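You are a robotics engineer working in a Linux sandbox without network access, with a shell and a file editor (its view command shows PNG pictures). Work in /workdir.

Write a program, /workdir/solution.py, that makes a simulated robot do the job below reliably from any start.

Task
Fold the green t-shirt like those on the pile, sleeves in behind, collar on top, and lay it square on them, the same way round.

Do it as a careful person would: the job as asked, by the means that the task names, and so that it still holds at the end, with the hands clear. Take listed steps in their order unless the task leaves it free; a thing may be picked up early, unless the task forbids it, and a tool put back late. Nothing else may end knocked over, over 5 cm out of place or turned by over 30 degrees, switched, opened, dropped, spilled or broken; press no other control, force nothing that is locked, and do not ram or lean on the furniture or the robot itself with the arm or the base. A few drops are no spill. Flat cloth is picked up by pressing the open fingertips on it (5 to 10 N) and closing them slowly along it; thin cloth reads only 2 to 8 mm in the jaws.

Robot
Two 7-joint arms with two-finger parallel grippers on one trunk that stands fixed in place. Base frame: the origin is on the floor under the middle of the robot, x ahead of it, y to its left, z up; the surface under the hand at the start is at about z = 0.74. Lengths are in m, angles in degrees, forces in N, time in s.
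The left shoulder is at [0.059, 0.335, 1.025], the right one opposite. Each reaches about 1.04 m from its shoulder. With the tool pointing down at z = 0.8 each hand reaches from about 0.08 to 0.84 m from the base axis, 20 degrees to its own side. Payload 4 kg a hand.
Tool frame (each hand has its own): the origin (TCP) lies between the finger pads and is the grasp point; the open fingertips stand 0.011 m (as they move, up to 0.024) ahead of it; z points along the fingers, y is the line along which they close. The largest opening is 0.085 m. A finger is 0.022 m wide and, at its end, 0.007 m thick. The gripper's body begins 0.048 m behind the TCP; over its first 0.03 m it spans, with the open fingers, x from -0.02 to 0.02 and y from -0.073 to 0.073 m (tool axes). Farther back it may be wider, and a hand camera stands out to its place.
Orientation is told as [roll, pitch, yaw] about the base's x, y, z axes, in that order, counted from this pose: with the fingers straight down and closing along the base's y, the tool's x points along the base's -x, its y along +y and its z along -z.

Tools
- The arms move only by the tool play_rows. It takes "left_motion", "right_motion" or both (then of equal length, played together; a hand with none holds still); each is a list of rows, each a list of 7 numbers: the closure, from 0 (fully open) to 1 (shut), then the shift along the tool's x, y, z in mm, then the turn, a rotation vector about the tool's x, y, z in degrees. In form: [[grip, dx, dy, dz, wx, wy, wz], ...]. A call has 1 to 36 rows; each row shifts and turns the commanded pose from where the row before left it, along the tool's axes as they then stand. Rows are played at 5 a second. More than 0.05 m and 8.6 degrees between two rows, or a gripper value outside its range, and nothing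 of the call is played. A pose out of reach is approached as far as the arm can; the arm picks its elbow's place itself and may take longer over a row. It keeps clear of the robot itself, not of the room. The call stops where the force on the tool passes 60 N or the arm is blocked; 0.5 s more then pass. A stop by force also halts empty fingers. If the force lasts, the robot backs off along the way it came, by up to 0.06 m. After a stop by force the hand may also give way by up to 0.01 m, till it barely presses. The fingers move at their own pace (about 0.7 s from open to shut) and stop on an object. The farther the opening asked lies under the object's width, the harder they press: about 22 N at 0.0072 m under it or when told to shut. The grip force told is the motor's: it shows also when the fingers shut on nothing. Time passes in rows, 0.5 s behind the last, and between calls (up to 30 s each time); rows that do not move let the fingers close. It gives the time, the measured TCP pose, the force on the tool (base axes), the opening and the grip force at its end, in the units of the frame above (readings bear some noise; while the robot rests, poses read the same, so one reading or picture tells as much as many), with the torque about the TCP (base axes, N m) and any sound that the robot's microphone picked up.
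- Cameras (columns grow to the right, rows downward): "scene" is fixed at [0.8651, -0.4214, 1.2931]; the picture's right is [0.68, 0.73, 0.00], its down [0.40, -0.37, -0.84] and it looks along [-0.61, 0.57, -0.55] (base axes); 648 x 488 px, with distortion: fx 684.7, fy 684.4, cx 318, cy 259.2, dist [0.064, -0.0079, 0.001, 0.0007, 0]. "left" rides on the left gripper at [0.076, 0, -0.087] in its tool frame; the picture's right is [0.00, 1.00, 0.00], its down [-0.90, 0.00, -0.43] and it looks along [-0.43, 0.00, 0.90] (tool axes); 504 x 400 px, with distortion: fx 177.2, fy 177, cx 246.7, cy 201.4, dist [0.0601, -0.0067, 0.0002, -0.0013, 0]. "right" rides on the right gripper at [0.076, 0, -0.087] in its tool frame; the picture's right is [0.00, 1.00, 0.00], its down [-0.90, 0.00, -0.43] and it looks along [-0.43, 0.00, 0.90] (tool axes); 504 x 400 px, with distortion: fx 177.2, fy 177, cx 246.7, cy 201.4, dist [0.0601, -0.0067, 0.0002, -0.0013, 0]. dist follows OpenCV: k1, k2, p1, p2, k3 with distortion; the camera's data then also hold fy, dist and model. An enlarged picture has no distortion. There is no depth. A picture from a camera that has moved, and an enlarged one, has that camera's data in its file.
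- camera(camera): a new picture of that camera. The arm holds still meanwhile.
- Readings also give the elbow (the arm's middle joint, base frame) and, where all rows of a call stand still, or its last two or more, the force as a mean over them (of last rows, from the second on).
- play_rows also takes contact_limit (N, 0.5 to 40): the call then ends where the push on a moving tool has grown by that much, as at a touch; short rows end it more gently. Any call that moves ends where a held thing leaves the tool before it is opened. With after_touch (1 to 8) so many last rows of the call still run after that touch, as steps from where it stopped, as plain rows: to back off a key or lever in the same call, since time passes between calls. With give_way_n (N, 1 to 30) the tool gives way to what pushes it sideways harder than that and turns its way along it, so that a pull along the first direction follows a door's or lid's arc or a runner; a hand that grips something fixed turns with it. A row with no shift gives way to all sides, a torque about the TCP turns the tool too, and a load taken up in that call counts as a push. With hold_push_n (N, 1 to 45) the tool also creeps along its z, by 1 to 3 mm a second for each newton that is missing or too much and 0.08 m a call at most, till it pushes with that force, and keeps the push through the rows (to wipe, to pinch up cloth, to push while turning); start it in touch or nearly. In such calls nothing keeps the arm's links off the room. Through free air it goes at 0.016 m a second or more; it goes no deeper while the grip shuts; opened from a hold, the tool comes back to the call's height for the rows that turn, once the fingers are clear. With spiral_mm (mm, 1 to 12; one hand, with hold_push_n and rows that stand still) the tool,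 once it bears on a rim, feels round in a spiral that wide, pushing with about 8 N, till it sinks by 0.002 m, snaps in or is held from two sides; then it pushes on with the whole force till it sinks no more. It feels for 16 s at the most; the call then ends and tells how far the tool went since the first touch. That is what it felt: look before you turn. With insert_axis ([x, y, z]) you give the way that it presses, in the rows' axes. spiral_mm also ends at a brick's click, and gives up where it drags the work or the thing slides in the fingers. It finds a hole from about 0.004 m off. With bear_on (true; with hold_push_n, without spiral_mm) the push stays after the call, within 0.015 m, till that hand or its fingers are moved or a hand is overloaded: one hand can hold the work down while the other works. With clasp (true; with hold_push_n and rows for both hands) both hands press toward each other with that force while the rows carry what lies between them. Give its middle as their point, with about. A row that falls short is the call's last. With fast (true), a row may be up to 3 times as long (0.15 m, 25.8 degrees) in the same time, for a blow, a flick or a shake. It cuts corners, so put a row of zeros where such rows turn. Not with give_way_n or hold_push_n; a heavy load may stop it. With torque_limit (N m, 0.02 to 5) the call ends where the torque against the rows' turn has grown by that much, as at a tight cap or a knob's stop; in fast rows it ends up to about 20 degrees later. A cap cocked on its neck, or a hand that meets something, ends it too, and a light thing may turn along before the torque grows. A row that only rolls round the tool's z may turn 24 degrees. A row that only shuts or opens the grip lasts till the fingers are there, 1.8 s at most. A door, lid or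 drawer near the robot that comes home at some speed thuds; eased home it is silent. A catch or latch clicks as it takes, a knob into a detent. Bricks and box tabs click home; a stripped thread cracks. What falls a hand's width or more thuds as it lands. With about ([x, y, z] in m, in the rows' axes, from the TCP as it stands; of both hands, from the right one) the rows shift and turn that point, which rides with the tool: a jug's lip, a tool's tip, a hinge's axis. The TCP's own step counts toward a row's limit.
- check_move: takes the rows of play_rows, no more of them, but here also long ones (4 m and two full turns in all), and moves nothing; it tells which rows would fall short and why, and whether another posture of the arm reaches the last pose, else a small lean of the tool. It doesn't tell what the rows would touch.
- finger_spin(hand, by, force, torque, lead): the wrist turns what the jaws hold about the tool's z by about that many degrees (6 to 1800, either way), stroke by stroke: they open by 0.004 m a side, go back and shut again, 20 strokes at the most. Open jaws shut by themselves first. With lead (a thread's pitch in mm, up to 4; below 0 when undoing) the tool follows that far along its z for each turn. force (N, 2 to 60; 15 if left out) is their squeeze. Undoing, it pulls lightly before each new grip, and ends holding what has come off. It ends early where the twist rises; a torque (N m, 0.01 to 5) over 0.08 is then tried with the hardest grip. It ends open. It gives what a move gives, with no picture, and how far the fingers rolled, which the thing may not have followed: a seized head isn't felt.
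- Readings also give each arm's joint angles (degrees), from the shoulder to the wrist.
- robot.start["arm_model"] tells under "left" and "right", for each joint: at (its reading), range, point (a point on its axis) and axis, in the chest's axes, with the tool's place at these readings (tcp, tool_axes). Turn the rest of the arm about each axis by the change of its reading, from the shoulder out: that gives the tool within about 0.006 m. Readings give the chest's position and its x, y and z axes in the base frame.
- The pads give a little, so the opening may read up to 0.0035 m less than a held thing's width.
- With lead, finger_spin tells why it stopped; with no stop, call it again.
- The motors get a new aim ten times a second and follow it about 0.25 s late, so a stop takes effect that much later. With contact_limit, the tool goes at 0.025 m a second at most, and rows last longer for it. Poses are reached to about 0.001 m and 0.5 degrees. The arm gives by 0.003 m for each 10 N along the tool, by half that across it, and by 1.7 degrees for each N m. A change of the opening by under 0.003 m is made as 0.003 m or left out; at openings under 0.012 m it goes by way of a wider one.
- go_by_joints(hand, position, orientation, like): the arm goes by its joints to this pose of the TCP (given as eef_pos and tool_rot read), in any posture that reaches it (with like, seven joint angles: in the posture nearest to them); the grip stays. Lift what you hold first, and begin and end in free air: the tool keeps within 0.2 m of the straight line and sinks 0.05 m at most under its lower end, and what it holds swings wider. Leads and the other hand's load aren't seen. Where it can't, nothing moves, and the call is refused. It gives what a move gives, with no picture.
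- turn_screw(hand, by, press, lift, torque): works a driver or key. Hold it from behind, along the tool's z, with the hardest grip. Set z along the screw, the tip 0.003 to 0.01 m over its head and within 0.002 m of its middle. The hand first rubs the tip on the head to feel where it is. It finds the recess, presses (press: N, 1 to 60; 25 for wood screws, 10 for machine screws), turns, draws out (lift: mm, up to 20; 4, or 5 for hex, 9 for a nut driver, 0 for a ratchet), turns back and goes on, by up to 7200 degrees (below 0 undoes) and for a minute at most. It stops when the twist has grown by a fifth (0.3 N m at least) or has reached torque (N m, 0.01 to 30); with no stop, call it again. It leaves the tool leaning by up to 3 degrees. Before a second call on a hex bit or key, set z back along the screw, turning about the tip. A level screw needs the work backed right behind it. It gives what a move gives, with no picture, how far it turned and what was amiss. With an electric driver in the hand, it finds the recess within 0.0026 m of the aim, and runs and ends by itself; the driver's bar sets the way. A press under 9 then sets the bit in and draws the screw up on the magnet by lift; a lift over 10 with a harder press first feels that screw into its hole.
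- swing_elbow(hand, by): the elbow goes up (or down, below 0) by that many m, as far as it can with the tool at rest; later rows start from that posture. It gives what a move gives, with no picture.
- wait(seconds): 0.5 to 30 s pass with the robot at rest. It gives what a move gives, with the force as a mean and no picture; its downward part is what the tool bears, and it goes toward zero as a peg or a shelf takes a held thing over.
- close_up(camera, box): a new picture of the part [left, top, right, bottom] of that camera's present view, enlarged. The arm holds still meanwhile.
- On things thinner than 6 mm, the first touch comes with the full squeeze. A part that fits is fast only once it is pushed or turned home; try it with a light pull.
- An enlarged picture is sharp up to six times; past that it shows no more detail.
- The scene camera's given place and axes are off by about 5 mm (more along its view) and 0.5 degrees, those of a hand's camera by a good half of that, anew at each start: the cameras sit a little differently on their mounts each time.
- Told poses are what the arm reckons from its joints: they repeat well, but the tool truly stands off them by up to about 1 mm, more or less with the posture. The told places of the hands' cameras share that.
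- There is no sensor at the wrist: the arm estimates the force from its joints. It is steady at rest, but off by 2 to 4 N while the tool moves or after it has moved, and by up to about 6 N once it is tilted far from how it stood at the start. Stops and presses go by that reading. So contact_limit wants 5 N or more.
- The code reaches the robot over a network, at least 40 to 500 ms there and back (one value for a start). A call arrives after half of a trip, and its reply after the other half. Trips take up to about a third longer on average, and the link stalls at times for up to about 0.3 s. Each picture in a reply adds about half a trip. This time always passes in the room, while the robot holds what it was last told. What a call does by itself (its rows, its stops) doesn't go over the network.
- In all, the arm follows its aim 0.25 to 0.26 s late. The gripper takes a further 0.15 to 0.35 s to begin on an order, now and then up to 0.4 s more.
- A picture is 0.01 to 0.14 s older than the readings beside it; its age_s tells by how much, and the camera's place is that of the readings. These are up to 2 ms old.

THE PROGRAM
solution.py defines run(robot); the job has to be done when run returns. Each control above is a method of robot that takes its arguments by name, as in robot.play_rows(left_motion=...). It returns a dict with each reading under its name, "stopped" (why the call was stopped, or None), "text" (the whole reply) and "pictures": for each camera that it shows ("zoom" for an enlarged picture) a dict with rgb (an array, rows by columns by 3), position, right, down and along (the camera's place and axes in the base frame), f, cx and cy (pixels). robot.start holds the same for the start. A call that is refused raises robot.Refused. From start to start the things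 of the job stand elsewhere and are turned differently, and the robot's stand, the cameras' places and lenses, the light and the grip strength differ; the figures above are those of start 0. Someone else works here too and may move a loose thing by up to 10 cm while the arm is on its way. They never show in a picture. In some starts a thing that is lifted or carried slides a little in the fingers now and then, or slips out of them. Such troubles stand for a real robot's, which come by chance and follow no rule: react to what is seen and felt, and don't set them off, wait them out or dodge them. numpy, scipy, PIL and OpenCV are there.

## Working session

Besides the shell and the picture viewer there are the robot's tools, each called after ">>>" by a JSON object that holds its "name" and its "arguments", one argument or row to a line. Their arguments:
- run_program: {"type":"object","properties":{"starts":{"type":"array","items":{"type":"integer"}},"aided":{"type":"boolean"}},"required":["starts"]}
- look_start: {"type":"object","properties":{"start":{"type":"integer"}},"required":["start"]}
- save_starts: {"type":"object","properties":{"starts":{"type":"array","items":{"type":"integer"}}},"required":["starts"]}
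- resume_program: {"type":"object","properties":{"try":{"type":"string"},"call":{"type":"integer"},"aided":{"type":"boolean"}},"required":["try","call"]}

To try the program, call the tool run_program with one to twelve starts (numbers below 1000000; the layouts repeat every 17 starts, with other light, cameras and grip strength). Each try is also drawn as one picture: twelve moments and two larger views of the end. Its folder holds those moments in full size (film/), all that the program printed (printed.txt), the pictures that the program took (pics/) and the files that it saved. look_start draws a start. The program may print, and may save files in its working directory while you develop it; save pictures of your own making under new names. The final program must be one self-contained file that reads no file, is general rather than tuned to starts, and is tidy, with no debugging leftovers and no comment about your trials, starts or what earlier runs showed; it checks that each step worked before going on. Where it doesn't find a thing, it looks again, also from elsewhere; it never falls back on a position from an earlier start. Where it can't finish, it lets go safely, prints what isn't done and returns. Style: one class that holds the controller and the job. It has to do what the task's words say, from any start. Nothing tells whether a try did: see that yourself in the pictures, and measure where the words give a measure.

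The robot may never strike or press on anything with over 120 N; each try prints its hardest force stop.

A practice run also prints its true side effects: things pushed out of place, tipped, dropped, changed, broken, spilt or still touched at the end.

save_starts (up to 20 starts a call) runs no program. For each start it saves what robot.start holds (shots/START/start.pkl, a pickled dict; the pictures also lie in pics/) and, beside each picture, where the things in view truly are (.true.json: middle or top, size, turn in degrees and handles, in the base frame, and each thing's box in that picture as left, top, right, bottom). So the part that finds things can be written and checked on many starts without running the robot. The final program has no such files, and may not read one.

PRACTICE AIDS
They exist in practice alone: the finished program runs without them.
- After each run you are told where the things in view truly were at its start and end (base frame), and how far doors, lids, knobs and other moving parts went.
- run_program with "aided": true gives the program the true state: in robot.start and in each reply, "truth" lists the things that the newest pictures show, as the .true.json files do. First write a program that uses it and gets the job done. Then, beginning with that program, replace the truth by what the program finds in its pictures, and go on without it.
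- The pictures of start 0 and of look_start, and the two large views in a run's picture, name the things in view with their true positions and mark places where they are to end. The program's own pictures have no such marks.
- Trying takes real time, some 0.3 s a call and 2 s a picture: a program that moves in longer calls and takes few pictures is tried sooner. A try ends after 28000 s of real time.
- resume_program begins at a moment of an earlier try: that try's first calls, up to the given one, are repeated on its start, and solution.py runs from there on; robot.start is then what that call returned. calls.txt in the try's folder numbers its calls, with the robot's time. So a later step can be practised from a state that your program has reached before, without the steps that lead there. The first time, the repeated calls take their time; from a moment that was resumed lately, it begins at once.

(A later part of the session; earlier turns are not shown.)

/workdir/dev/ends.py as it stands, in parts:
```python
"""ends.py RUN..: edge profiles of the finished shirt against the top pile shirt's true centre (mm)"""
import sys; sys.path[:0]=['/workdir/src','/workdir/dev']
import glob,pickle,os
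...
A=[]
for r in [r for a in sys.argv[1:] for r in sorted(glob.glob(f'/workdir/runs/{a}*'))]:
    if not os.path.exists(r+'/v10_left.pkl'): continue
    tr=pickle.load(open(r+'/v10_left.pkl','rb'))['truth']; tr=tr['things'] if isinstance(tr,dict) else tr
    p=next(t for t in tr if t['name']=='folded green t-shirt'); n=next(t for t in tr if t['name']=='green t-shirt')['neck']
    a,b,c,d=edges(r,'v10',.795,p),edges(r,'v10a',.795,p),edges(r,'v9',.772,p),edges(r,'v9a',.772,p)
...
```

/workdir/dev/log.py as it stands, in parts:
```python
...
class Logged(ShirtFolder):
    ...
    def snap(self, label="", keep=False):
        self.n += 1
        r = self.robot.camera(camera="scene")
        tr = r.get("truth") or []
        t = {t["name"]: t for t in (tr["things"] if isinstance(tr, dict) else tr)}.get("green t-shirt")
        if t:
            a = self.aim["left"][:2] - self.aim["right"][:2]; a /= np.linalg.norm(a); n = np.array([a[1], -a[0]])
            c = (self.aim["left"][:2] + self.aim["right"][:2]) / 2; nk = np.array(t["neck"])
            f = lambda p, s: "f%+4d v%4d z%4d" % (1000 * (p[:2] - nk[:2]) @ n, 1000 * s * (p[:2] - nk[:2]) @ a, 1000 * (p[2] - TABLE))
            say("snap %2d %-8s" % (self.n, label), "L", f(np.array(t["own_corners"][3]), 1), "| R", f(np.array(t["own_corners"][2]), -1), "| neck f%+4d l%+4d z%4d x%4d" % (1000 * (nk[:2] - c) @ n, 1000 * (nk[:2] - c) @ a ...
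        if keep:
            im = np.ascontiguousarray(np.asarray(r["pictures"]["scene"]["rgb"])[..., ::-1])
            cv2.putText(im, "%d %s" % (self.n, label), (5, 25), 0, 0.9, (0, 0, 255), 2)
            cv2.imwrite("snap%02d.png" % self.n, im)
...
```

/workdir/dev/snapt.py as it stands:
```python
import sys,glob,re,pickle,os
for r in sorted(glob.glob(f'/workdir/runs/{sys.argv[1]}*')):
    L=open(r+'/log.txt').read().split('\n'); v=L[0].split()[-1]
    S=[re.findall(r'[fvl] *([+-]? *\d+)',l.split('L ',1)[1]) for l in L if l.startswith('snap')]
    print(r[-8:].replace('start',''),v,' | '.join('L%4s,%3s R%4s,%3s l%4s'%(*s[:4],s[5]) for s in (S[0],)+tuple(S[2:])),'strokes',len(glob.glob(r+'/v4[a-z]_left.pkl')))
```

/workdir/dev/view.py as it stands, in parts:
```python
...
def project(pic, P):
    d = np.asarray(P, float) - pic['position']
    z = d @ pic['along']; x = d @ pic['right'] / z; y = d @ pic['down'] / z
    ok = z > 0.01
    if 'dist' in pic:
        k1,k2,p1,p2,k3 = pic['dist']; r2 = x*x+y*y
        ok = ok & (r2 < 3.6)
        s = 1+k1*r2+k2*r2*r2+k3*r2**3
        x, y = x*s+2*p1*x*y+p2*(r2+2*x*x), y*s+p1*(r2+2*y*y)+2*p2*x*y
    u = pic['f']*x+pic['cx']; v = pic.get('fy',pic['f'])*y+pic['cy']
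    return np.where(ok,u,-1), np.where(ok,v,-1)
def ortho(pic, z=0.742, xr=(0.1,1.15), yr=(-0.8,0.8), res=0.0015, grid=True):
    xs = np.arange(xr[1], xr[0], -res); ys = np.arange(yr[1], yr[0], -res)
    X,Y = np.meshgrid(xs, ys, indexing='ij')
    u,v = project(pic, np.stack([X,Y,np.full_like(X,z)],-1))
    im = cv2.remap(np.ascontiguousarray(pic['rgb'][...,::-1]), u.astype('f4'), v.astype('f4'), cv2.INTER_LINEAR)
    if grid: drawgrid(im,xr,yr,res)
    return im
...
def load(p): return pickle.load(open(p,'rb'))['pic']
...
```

```bash
cd /workdir && grep -l "held own" runs/*/log.txt | tr '\n' ' '; echo; python3 dev/table.py 020 022 023 024 2>&1 | cut -c1-175; cat dev/mkexp.sh dev/expbase.py; cat dev/e21.py | head -40
```

```text
runs/023_start64/log.txt runs/023_start65/log.txt runs/023_start66/log.txt runs/023_start67/log.txt runs/023_start68/log.txt runs/023_start69/log.txt runs/023_start70/log.txt runs/023_start71/log.txt runs/023_start75/log.txt runs/023_start76/log.txt runs/023_start80/log.txt 
020_start34 failed RuntimeError: the left hand holds no cloth
020_start35 pk 0.341x0.228 hemgap  57 hang w 073 067 | neck [188  87] hem [74 45] [ 34 -80] corn [-175   97] [-167 -105] [212 -58] [158 155] top 0.836 | 0.388x0.264
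020_start36 pk 0.316x0.286 hemgap  94 hang w 137 115 | neck [111   4] hem [123  90] [155 -72] corn [-190  141] [-192 -142] [ 150 -127] [125 129] top 0.825 | 0.367x0.294
020_start37 failed RuntimeError: the right hand holds no cloth
020_start39 pk 0.317x0.266 hemgap 102 hang w 109 093 | neck [143  12] hem [131 126] [145 -89] corn [-179  126] [-167 -137] [ 134 -145] [141 145] top 0.824 | 0.355x0.289
020_start40 pk 0.312x0.276 hemgap  95 hang w 084 081 | neck [135  -4] hem [138  83] [118 -67] corn [-183  132] [-182 -138] [ 128 -120] [122 135] top 0.819 | 0.360x0.279
020_start41 pk 0.306x0.262 hemgap  81 hang w 079 103 | neck [110 -56] hem [148  67] [ 159 -116] corn [-161  128] [-193 -128] [ 150 -159] [134 136] top 0.817 | 0.359x0.286
020_start42 failed RuntimeError: stopped in row 3 (left hand): the force on the tool passed its limit at 65 N
020_start44 pk 0.321x0.265 hemgap  61 hang w 076 083 | neck [139  -3] hem [85 42] [105 -73] corn [-189  131] [-184 -132] [ 129 -117] [116 116] top 0.827 | 0.361x0.275
020_start45 pk 0.309x0.260 hemgap  77 hang w 086 086 | neck [147  -7] hem [179 136] [176 -83] corn [-167  123] [-165 -141] [ 171 -138] [175 148] top 0.818 | 0.344x0.287
020_start46 pk 0.319x0.274 hemgap  92 hang w 076 072 | neck [136  -4] hem [165 113] [ 148 -166] corn [-179 -133] [ 148 -177] [161 142] [-170  136] top 0.819 | 0.345x0.297
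020_start50 pk 0.323x0.274 hemgap  65 hang w 077 090 | neck [166  -6] hem [140  88] [130 -92] corn [-164  135] [-175 -139] [ 123 -149] [145 137] top 0.822 | 0.349x0.296
023_start63 failed RuntimeError: stopped in row 17 (right hand): the held thing left the tool; the commanded 
023_start64 pk 0.343x0.260 hemgap  34 hang 79 84 95 w 076 073 | neck [183   0] hem [61 37] [108 -60] corn [-173  133] [-170 -129] [ 157 -132] [157 131] top 0.825 | 0.371x0.270
023_start65 pk 0.332x0.262 hemgap  70 hang 167 152 157 w 078 081 | neck [168  -5] hem [109  89] [141 -68] corn [-168  129] [-162 -136] [ 137 -143] [134 122] top 0.822 | 0.352x
023_start66 pk 0.345x0.254 hemgap  16 hang 136 144 175 w 072 080 | neck [191   1] hem [114  86] [120 -90] corn [-162  125] [-170 -132] [ 176 -118] [155 128] top 0.82 | 0.373x0
023_start67 pk 0.333x0.264 hemgap  54 hang 133 141 153 w 070 085 | neck [172   2] hem [122  82] [129 -72] corn [-167  128] [-169 -136] [ 155 -141] [157 124] top 0.818 | 0.362x
023_start68 pk 0.341x0.266 hemgap  57 hang 146 151 167 w 070 063 | neck [197 -13] hem [119  80] [123 -88] corn [-165  131] [-163 -130] [ 178 -147] [193 123] top 0.823 | 0.367x
023_start70 pk 0.333x0.283 hemgap  38 hang 195 192 224 w 071 053 | neck [183  34] hem [101 112] [ 110 -111] corn [-167  144] [-158 -145] [ 157 -109] [156 141] top 0.822 | 0.36
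023_start71 pk 0.348x0.281 hemgap  14 hang 151 159 164 w 071 068 | neck [181   9] hem [98 92] [156 -74] corn [-172  129] [-149 -136] [ 168 -135] [146 152] top 0.828 | 0.363x0.
023_start75 pk 0.391x0.246 hemgap 169 hang 173 168 214 w 020 047 | neck [190 -41] hem [127  62] [   7 -150] corn [-160  111] [-144 -173] [198 -95] [180 185] top 0.835 | 0.416x
023_start76 pk 0.334x0.292 hemgap  62 hang 157 151 164 w 083 075 | neck [172   4] hem [127  93] [115 -72] corn [-179  138] [-168 -145] [ 154 -129] [132 149] top 0.823 | 0.362x
024_start42 pk 0.341x0.273 hemgap  67 hang w 077 071 | neck [191  11] hem [110  75] [  91 -109] corn [-157  144] [-162 -132] [ 163 -131] [152 136] top 0.828 | 0.369x0.284
024_start57 pk 0.333x0.264 hemgap  31 hang w 075 104 | neck [161 -18] hem [119  51] [ 84 -85] corn [-175  128] [-183 -138] [ 124 -155] [150 115] top 0.817 | 0.352x0.284
024_start63 pk 0.340x0.276 hemgap  52 hang w 112 080 | neck [151 -21] hem [ 70 119] [144 -79] corn [-197  137] [-177 -150] [ 144 -132] [119 125] top 0.828 | 0.365x0.294
024_start69 pk 0.328x0.279 hemgap  78 hang w 080 070 | neck [158 -11] hem [123  73] [ 92 -93] corn [-178  131] [-186 -142] [ 124 -147] [142 131] top 0.822 | 0.351x0.292
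024_start70 pk 0.327x0.288 hemgap  66 hang w 077 065 | neck [162  17] hem [104 101] [129 -80] corn [-181  125] [-164 -152] [ 123 -151] [113 150] top 0.829 | 0.352x0.303
024_start76 pk 0.335x0.277 hemgap  32 hang w 109 068 | neck [163  23] hem [92 71] [117 -56] corn [-190  135] [-165 -138] [ 157 -105] [123 152] top 0.82 | 0.360x0.279
024_start80 pk 0.322x0.290 hemgap  75 hang w 104 077 | neck [156 -22] hem [149  76] [ 124 -101] corn [-173  109] [-168 -170] [ 142 -178] [132 125] top 0.816 | 0.348x0.300
024_start81 pk 0.324x0.264 hemgap  61 hang w 069 084 | neck [163   4] hem [134  61] [134 -64] corn [-172 -122] [ 145 -139] [162 126] [-161  132] top 0.816 | 0.344x0.273
024_start82 pk 0.333x0.293 hemgap  54 hang w 072 076 | neck [174 -41] hem [110  38] [ 116 -103] corn [-176  120] [-171 -165] [ 146 -155] [146  96] top 0.823 | 0.367x0.304
024_start83 pk 0.343x0.281 hemgap  49 hang w 072 084 | neck [160 -24] hem [109  71] [103 -82] corn [-185  129] [-190 -143] [ 129 -139] [148 111] top 0.817 | 0.354x0.276
024_start84 pk 0.330x0.284 hemgap  17 hang w 079 065 | neck [164 -15] hem [96 41] [124 -70] corn [-172  139] [-168 -133] [ 124 -163] [132 120] top 0.822 | 0.354x0.286
#!/bin/bash
# mkexp.sh RUN exp.py
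cd /workdir; (cat src/main.py dev/log.py dev/expbase.py; echo "TABLE_ = $(grep -h '== table' runs/$1/log.txt | tail -1 | sed 's/.*table//')"; cat dev/$2) > solution.py; python3 -c "import ast;ast.parse(open('solution.py').read())"

class Exp(Logged):
    n = 0
    def setup(self, table):
        self.wall, self.left_limit, self.right_limit, self.collar_x, *m = table; self.middle = np.array(m)
def run(robot):
    k = Exp(robot); k.setup(TABLE_)
    yaws = {h: k.aim[h][3] - 90 for h in HANDS}
    span = np.linalg.norm(k.aim["left"][:2] - k.aim["right"][:2]) + 0.005
    top, y, high = TABLE + SHIRT_LENGTH + 0.015, k.middle[1], np.array([TURN_X, 0.03])
    k.snap("heap")
    k.move(k.shifted(HANDS, (0, 0, 0.05), step=0.02), k.pair(high, 1.08, 90, span - 0.01, yaws)); k.snap("h.34")
    for h in (.48, .56):
        k.move(k.pair(high, TABLE + h, 90, span - 0.01, yaws)); k.snap("h%.2f" % h)
    k.move(k.pair(high, top, 90, span - 0.01, yaws, step=0.025)); k.snap("top"); k.snap("top"); k.snap("top")
    sm = (1 - np.cos(np.linspace(0, np.pi, 25))) / 2
    k.move(*[k.pair(high + s * ((0.5, y) - high), top, 90 - 90 * s, span - 0.01, yaws) for s in sm]); k.snap("turned"); k.snap("turned"); k.snap("turned")
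    sm = (1 - np.cos(np.linspace(0, np.pi, 16))) / 2
    k.move(*[k.pair((0.5 + s * (NEAREST_X - 0.5), y), top, 0, span, yaws) for s in sm]); k.snap("near"); k.snap("near"); k.snap("near")
    hem = k.collar_x + 0.625
    k.move(*[k.pair((x, y), TABLE + h, 0, span, yaws) for x, h in ((NEAREST_X + 0.03, 0.595), (hem - 0.31, 0.3), (hem - 0.045, 0.04), (hem, 0.015))]); k.snap("laid")
    k.move(*[k.pair((x, y), TABLE + h, 0, span, yaws) for x, h in ((hem - 0.045, 0.06), (hem - 0.29, 0.33), (0.42, 0.55), (0.36, top - TABLE))]); k.snap("again"); k.snap("again")
    k.move(k.pair((NEAREST_X, y), top, 0, span, yaws, step=0.015)); k.snap("near"); k.snap("near")
    for x, h in ((NEAREST_X + 0.01, 0.6), (NEAREST_X + .02, .5), (0.42, .5)):
        k.move(k.pair((x, y), TABLE + h, 0, span, yaws, step=0.03)); k.snap("%.2f %.2f" % (x, h))
    k.move(*[k.pair((x, y), TABLE + h, 0, span, yaws) for x, h in ((hem - 0.28, 0.3), (hem - 0.045, 0.04), (hem, 0.015))]); k.snap("laid")
    k.let_go(); k.tag = "v4"; k.look_at_shirt()
```

```bash
cd /workdir && cat dev/view.py; cat > dev/fz.py <<'E'
"""fz.py RUNDIR..: large views of the finished shirt"""
import sys; sys.path[:0]=['/workdir/dev','/workdir/src']
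from view import *
import glob
ims=[]
for r in [r for a in sys.argv[1:] for r in sorted(glob.glob(f'/workdir/runs/{a}'))]:
    d=pickle.load(open(r+'/v10_left.pkl','rb')); p=d['pic']; c=np.array(p['position'][:2])+(-0.031,0)
    res=0.001; b=ortho(p,0.795,xr=(c[0]-0.22,c[0]+0.22),yr=(c[1]-0.195,c[1]+0.195),res=res,grid=False).astype('f4')
    b=np.clip((b-cv2.GaussianBlur(b,(0,0),12))*2.0+b*1.1+10,0,255).astype('u1')
    tr=d['truth'] or []; tr=tr['things'] if isinstance(tr,dict) else tr
    for t in tr:
        if t['name']=='green t-shirt':
            for q in t['own_corners']: cv2.circle(b,(int((c[1]+.195-q[1])/res),int((c[0]+.22-q[0])/res)),3,(0,0,255),-1)
    cv2.putText(b,r[-11:],(3,14),0,.5,(0,0,255),1,cv2.LINE_AA); ims.append(b[:438,:388])
while len(ims)%4 and len(ims)>4: ims.append(ims[0]*0)
cv2.imwrite('/workdir/pics/z.png',np.vstack([np.hstack(ims[k:k+4]) for k in range(0,len(ims),4)]))
E
python3 dev/fz.py 027*71 027*86 027*82 027*80 027*89 027*87 027*76 027*85
```

```text
import numpy as np, cv2, pickle, sys
def project(pic, P):
    d = np.asarray(P, float) - pic['position']
    z = d @ pic['along']; x = d @ pic['right'] / z; y = d @ pic['down'] / z
    ok = z > 0.01
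    if 'dist' in pic:
        k1,k2,p1,p2,k3 = pic['dist']; r2 = x*x+y*y
        ok = ok & (r2 < 3.6)
        s = 1+k1*r2+k2*r2*r2+k3*r2**3
        x, y = x*s+2*p1*x*y+p2*(r2+2*x*x), y*s+p1*(r2+2*y*y)+2*p2*x*y
    u = pic['f']*x+pic['cx']; v = pic.get('fy',pic['f'])*y+pic['cy']
    return np.where(ok,u,-1), np.where(ok,v,-1)
def ortho(pic, z=0.742, xr=(0.1,1.15), yr=(-0.8,0.8), res=0.0015, grid=True):
    xs = np.arange(xr[1], xr[0], -res); ys = np.arange(yr[1], yr[0], -res)
    X,Y = np.meshgrid(xs, ys, indexing='ij')
    u,v = project(pic, np.stack([X,Y,np.full_like(X,z)],-1))
    im = cv2.remap(np.ascontiguousarray(pic['rgb'][...,::-1]), u.astype('f4'), v.astype('f4'), cv2.INTER_LINEAR)
    if grid: drawgrid(im,xr,yr,res)
    return im
def drawgrid(im,xr,yr,res):
    o=im.copy()
    for x in np.arange(np.ceil(xr[0]*10),xr[1]*10):
        r=int(round((xr[1]-x/10)/res)); cv2.line(o,(0,r),(im.shape[1],r),(0,255,255),1); cv2.putText(im,'%.1f'%(x/10),(2,r-2),0,.4,(0,255,255),1)
    for y in np.arange(np.ceil(yr[0]*10),yr[1]*10):
        c=int(round((yr[1]-y/10)/res)); cv2.line(o,(c,0),(c,im.shape[0]),(0,255,255),1); cv2.putText(im,'%.1f'%(y/10),(c+2,12),0,.4,(0,255,255),1)
    im[:]=cv2.addWeighted(im,.8,o,.2,0)
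def load(p): return pickle.load(open(p,'rb'))['pic']
def both(run, tag, xr=(0.15,1.05), yr=(-0.5,0.65), res=0.0013, z=0.745, grid=True):
    """stitch: each pixel from the camera that sees it best"""
    import os
    xs = np.arange(xr[1], xr[0], -res); ys = np.arange(yr[1], yr[0], -res)
    X,Y = np.meshgrid(xs, ys, indexing='ij'); P=np.stack([X,Y,np.full_like(X,z)],-1)
    best=np.full(X.shape,1e9); out=np.zeros(X.shape+(3,),'u1')
    for c in ('left','right'):
        f=f'/workdir/runs/{run}/{tag}_{c}.pkl'
        if not os.path.exists(f): continue
        pic=load(f); u,v=project(pic,P); im=ortho(pic,z,xr,yr,res,False)
        m=np.percentile(pic['rgb'],97); im=np.clip((im/max(m,50.))**0.8*235,0,255).astype('u1')
        H,W=pic['rgb'].shape[:2]
        cost=np.linalg.norm(P[...,:2]-pic['position'][:2],axis=-1)+10*(v>215+np.abs(u-pic['cx'])*0.55)+100*((u<0)|(u>W-1)|(v<0)|(v>H-1))
        s=cost<best; out[s]=im[s]; best[s]=cost[s]
    if grid: drawgrid(out,xr,yr,res)
    cv2.putText(out,run.replace('start','')+' '+tag,(30,26),0,.5,(0,0,0),1,cv2.LINE_AA)
    return out
if __name__=='__main__':
    run=sys.argv[1]; tags=sys.argv[2:]
    res=0.0013 if len(tags)==1 else 0.0017 if len(tags)<=4 else 0.0024
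    ims=[both(run,t,res=res) for t in tags]; cols=1 if len(ims)==1 else 2 if len(ims)<=4 else 3
    while len(ims)%cols: ims.append(ims[0]*0)
    cv2.imwrite('/workdir/pics/o.png',np.vstack([np.hstack(ims[k:k+cols]) for k in range(0,len(ims),cols)]))
```

View /workdir/pics/z.png

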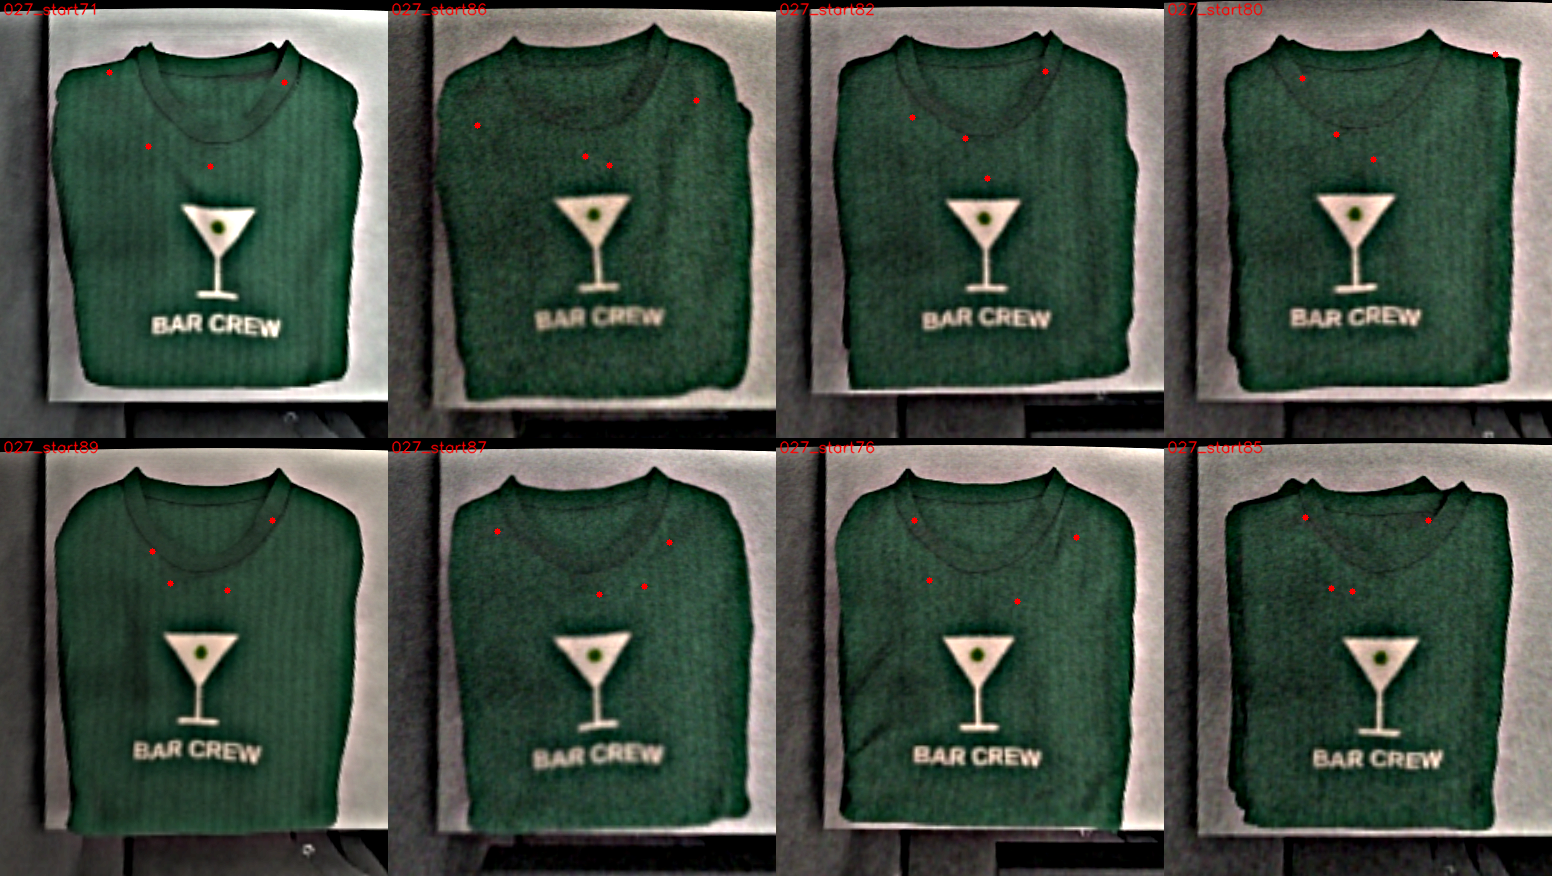

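```bash
cd /workdir && python3 dev/snapt.py 027 | cut -c1-200; grep -h variant runs/027*/log.txt | tr '\n' ' '; python3 dev/profs.py 024 | tail -16; cat dev/fake.py | head -80
```

```text
_70 b L  -7,-200 R +40,-281 l -26 | L -12,241 R -15,236 l -21 | L -21,232 R -17,249 l  -6 | L+109,268 R+101,291 l +19 strokes 0
_71 b L +48,-193 R  +9,-283 l -25 | L -33,179 R  -9,276 l +45 | L -17,209 R -12,268 l +45 | L+147,262 R+110,304 l +52 strokes 1
_76 a L  +3,-168 R +43,-287 l -37 | L  -3,214 R -20,258 l +24 | L  -1,202 R  -4,265 l +57 | L+138,257 R +87,289 l +56 strokes 1
_80 b L  -1,-209 R +41,-270 l -31 | L  -6,244 R -24,242 l -12 | L -23,230 R -15,244 l  -4 | L+126,324 R+105,278 l  -1 strokes 0
_82 b L  +7,-149 R +32,-286 l -56 | L -59,203 R +17,270 l +22 | L -11,201 R  +1,259 l +29 | L+106,226 R+110,320 l +23 strokes 0
_85 a L +49,-229 R -19,-267 l  -3 | L  +8,242 R  +4,242 l  -5 | L +10,221 R  -4,266 l +28 | L+124,266 R +89,264 l +37 strokes 0
_86 b L +20,-173 R +28,-289 l -43 | L -15,225 R -12,261 l  +4 | L  +0,219 R -15,268 l +31 | L+122,242 R +87,280 l +37 strokes 1
_87 b L  +1,-193 R +48,-281 l -31 | L  -7,239 R -34,258 l  +7 | L -14,217 R -21,260 l +25 | L+124,263 R +92,285 l +42 strokes 0
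_88 a L  +3,-219 R +30,-275 l -22 | L -14,228 R -19,246 l  +5 | L  -7,214 R  -6,273 l +36 | L+131,239 R+100,341 l +44 strokes 0
_89 b L  +4,-210 R +47,-272 l -25 | L -17,237 R +20,241 l  -7 | L  -6,225 R  +2,243 l  +9 | L+150,264 R+152,319 l +15 strokes 2
_90 a L  +5,-200 R +11,-281 l -27 | L  +2,242 R -12,250 l  +1 | L  -1,220 R -11,258 l +23 | L+124,247 R +92,306 l +50 strokes 0
_92 b L +40,-203 R +13,-282 l -21 | L -10,252 R -13,230 l -14 | L  -6,224 R -22,242 l +10 | L+136,270 R +93,263 l +39 strokes 2
variant b variant b variant a variant b variant b variant a variant b variant b variant a variant b variant a variant b 024_42 rot-5 neck+14+16 L  -9  -7  -3  -3  -5  -8 -14 -22 R -10  -4  -3  -1  +4  +9  +8  +4 W -19 -11  -6  -5  -1
024_57 rot-4 neck +5+10 L  -6  +0  -2  -6  -6  -8 -15 -31 R  -5  -4  -6  -7  -5  -2  -2  -4 W -12  -5  -8 -13 -12
024_63 rot-4 neck -9 -8 L  +6 +14 +19 +22 +23 +19  +9  -2 R -27 -22 -21 -19 -15 -13 -12 -13 W -20  -8  -1  +2  +8
024_69 rot-2 neck -8 -7 L  +0  +2  -1  -7 -11 -14 -18 -27 R  -1  +0  +6 +14 +13 +11  +7  +0 W  -2  +3  +4  +7  +1
024_70 rot-4 neck -2 -1 L  -8  -2  -5  -3  -4  -7 -12 -21 R +20 +19 +18 +16 +11  +9  +4  -1 W +11 +17 +13 +12  +6
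024_71 rot-13 neck+33+23 L -17 -14 -12 -14  +8 +26 +26 +16 R +17 +13  +4  -1  -7 -20 -33 -51 W  +0  -1  -8 -15  +0
024_76 rot-5 neck +2 +6 L  +9 +14  +1  +0  -3  -9 -18 -30 R -11  -7  -7  -6  +1  +2  +1  -1 W  -1  +7  -5  -6  -2
024_80 rot-6 neck -6 +0 L  +0  +6 +33 +38  +0  -3 -11 -22 R  +2  +6  +8  +7  +8  +7  +6  -2 W  +2 +12 +41 +46  +8
024_81 rot-3 neck+10 +8 L -13 -13 -16 -18 -14 -14 -15 -22 R  +3  +9  +8  +5  +5  +1  -2  -9 W -10  -4  -8 -13  -9
024_82 rot-2 neck -2 -4 L  -4  +4 +52 +43 +13  +9  +5  -6 R -17 -17 -11  -6  +0  +2  -2  -6 W -22 -12 +41 +36 +13
024_83 rot-2 neck -7 -8 L  -2  +0  +0  -3  -4  -5  -9 -17 R  +0  +4  +8  +9  +5  +2  -2 -11 W  -2  +3  +7  +5  +1
024_84 rot-3 neck -1 +0 L  -6  +2  +2  +0  -2  -7 -10 -19 R  +4  +7  +9 +11  +8  +5  +3  -3 W  -1  +9 +11 +11  +6
L5 mean  -4  +0  +4  +4  +0  -2  -6 -16 sd  +7  +8 +17 +19 +10 +12 +13 +13
L mean  -4  +0  +5  +3  +0  -2  -7 -17 sd  +7  +8 +19 +19 +10 +12 +13 +13
R mean  -2  +0  +1  +1  +2  +1  -2  -8 sd +12 +11 +10 +10  +8  +9 +10 +13
W mean  -6  +0  +6  +5  +1  +0  -9 -25 sd +10  +9 +17 +18  +7  +6  +6  +7
"""Kinematic stand-in: least-norm IK, reports joint margins and clearances."""
import numpy as np, pickle
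from scipy.spatial.transform import Rotation as Rot
S0=pickle.load(open('/workdir/shots/0/start.pkl','rb'))
DOWN=np.diag([-1.,1,-1]); HANDS=('left','right')
def rv(a,t):
    K=np.array([[0,-a[2],a[1]],[a[2],0,-a[0]],[-a[1],a[0],0]]); return np.eye(3)+np.sin(t)*K+(1-np.cos(t))*K@K
M={h:dict(axis=[np.array(a)/np.linalg.norm(a) for a in S0['arm_model'][h]['axis']],point=np.array(S0['arm_model'][h]['point']),at=np.array(S0['arm_model'][h]['at']),tcp=np.array(S0['arm_model'][h]['tcp']),ax=np.array(S0['arm_model'][h]['tool_axes']).T,rg=np.array(S0['arm_model'][h]['range'])) for h in HANDS}
def fk(h,q):
    m=M[h]; R=np.eye(3); t=np.array(S0['chest position'],float); P=[];A=[]
    for i in range(7):
        a=m['axis'][i]; p=m['point'][i]; P.append(R@p+t); A.append(R@a)
        Q=rv(a,np.radians(q[i]-m['at'][i])); t=t+R@(p-Q@p); R=R@Q
    return R@m['tcp']+t,R@m['ax'],np.array(P),np.array(A)
def ik(h,q,p,R,n=12):
    q=q.copy(); rg=M[h]['rg']
    for _ in range(n):
        a,B,P,A=fk(h,q); e=np.r_[p-a,0.3*Rot.from_matrix(R@B.T).as_rotvec()]
        if np.linalg.norm(e)<2e-4: break
        J=np.vstack([np.cross(A,a-P).T,0.3*A.T])
        free=np.ones(7)
        for _ in range(2):
            Jf=J*free; dq=np.degrees(Jf.T@np.linalg.solve(Jf@Jf.T+1e-4*np.eye(6),e))
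            hit=((q+dq>rg[:,1])|(q+dq<rg[:,0]))&(free>0)
            if not hit.any(): break
            free[hit]=0
        q=np.clip(q+dq*min(1,12/np.abs(dq).max()),rg[:,0],rg[:,1])
    return q,np.linalg.norm(e)
s=np.linspace(0,1,12)[:,None]
class Fake:
    class Refused(Exception): pass
    def __init__(self,start):
        st=pickle.load(open(f'/workdir/shots/{start}/start.pkl','rb'))
        self.q={h:np.array(st[h+'_joint angles'],float) for h in HANDS}; self.g={h:0 for h in HANDS}; self.t=0
        self.stat={}; self.trace=[]; self.stage='start'; self.start=self.read()
    def read(self):
        d={'stopped':None,'text':'','time':self.t}
        for h in HANDS:
            p,R,P,_=fk(h,self.q[h]); d[h+'_eef_pos']=p; d[h+'_tool_rot']=Rot.from_matrix(R@DOWN).as_euler('xyz',degrees=True)
            d[h+'_joint angles']=self.q[h].copy(); d[h+'_grip_width']=max(0.004,0.085*(1-self.g[h])); d[h+'_contact_force']=[0,0,0]; d[h+'_elbow']=P[3]
        return d
    def note(self,err):
        st=self.stat.setdefault(self.stage,dict(err=0,clear=9,cam=9,q4=0,q6lo=999,q6hi=0,q7=0,q3=0,ymax=-9,ymin=9,low=9))
        C={};K={}
        for h in HANDS:
            p,R,P,_=fk(h,self.q[h]); c=np.array([P[1],P[3],P[5],p-0.13*R[:,2]]); C[h]=np.vstack([c[i]+s*(c[i+1]-c[i]) for i in range(3)])
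            K[h]=np.array([p,p-0.07*R[:,2],p-0.13*R[:,2],p+R@[0.076,0,-0.087]])
            q=self.q[h]; st['q4']=max(st['q4'],q[3]); st['q6lo']=min(st['q6lo'],q[5]); st['q6hi']=max(st['q6hi'],q[5]); st['q7']=max(st['q7'],abs(q[6])); st['q3']=max(st['q3'],abs(q[2]))
            st['low']=min(st['low'],K[h][3][2]-0.74)
        st['clear']=min(st['clear'],np.linalg.norm(C['left'][:,None]-C['right'][None],axis=-1).min())
        self.trace.append((self.stage,round(self.t,1),round(np.linalg.norm(C['left'][:,None]-C['right'][None],axis=-1).min(),3),*[(np.round(K[h][0],2).tolist(),np.round(self.q[h]).astype(int).tolist()) for h in HANDS]))
        st['cam']=min(st['cam'],np.linalg.norm(K['left'][:,None]-K['right'][None],axis=-1).min())
        st['ymax']=max(st['ymax'],C['left'][:,1].max(),K['left'][:,1].max()); st['ymin']=min(st['ymin'],C['right'][:,1].min()); st['err']=max(st['err'],err)
    def play_rows(self,left_motion=None,right_motion=None,**o):
        mo={h:m for h,m in zip(HANDS,(left_motion,right_motion)) if m}
        cur={h:list(fk(h,self.q[h])[:2]) for h in mo}
        for i in range(len(list(mo.values())[0])):
            err=0
            for h,m in mo.items():
                r=m[i]; p,R=cur[h]; p=p+R@np.array(r[1:4])/1000; R=R@Rot.from_rotvec(r[4:],degrees=True).as_matrix(); cur[h]=[p,R]
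                self.q[h],e=ik(h,self.q[h],p,R); self.g[h]=r[0]; err=max(err,e)
            self.note(err); self.t+=0.2
        self.t+=0.8
        return self.read()
    def go_by_joints(self,hand,position,orientation,like):
        R=Rot.from_euler('xyz',orientation,degrees=True).as_matrix()@DOWN
        q,e=ik(hand,np.array(like,float),np.array(position),R,60); q0=self.q[hand]
        for k in np.linspace(0,1,9)[1:]:
            self.q[hand]=q0+k*(q-q0); self.note(e)
        self.t+=2.5
        return self.read()
```

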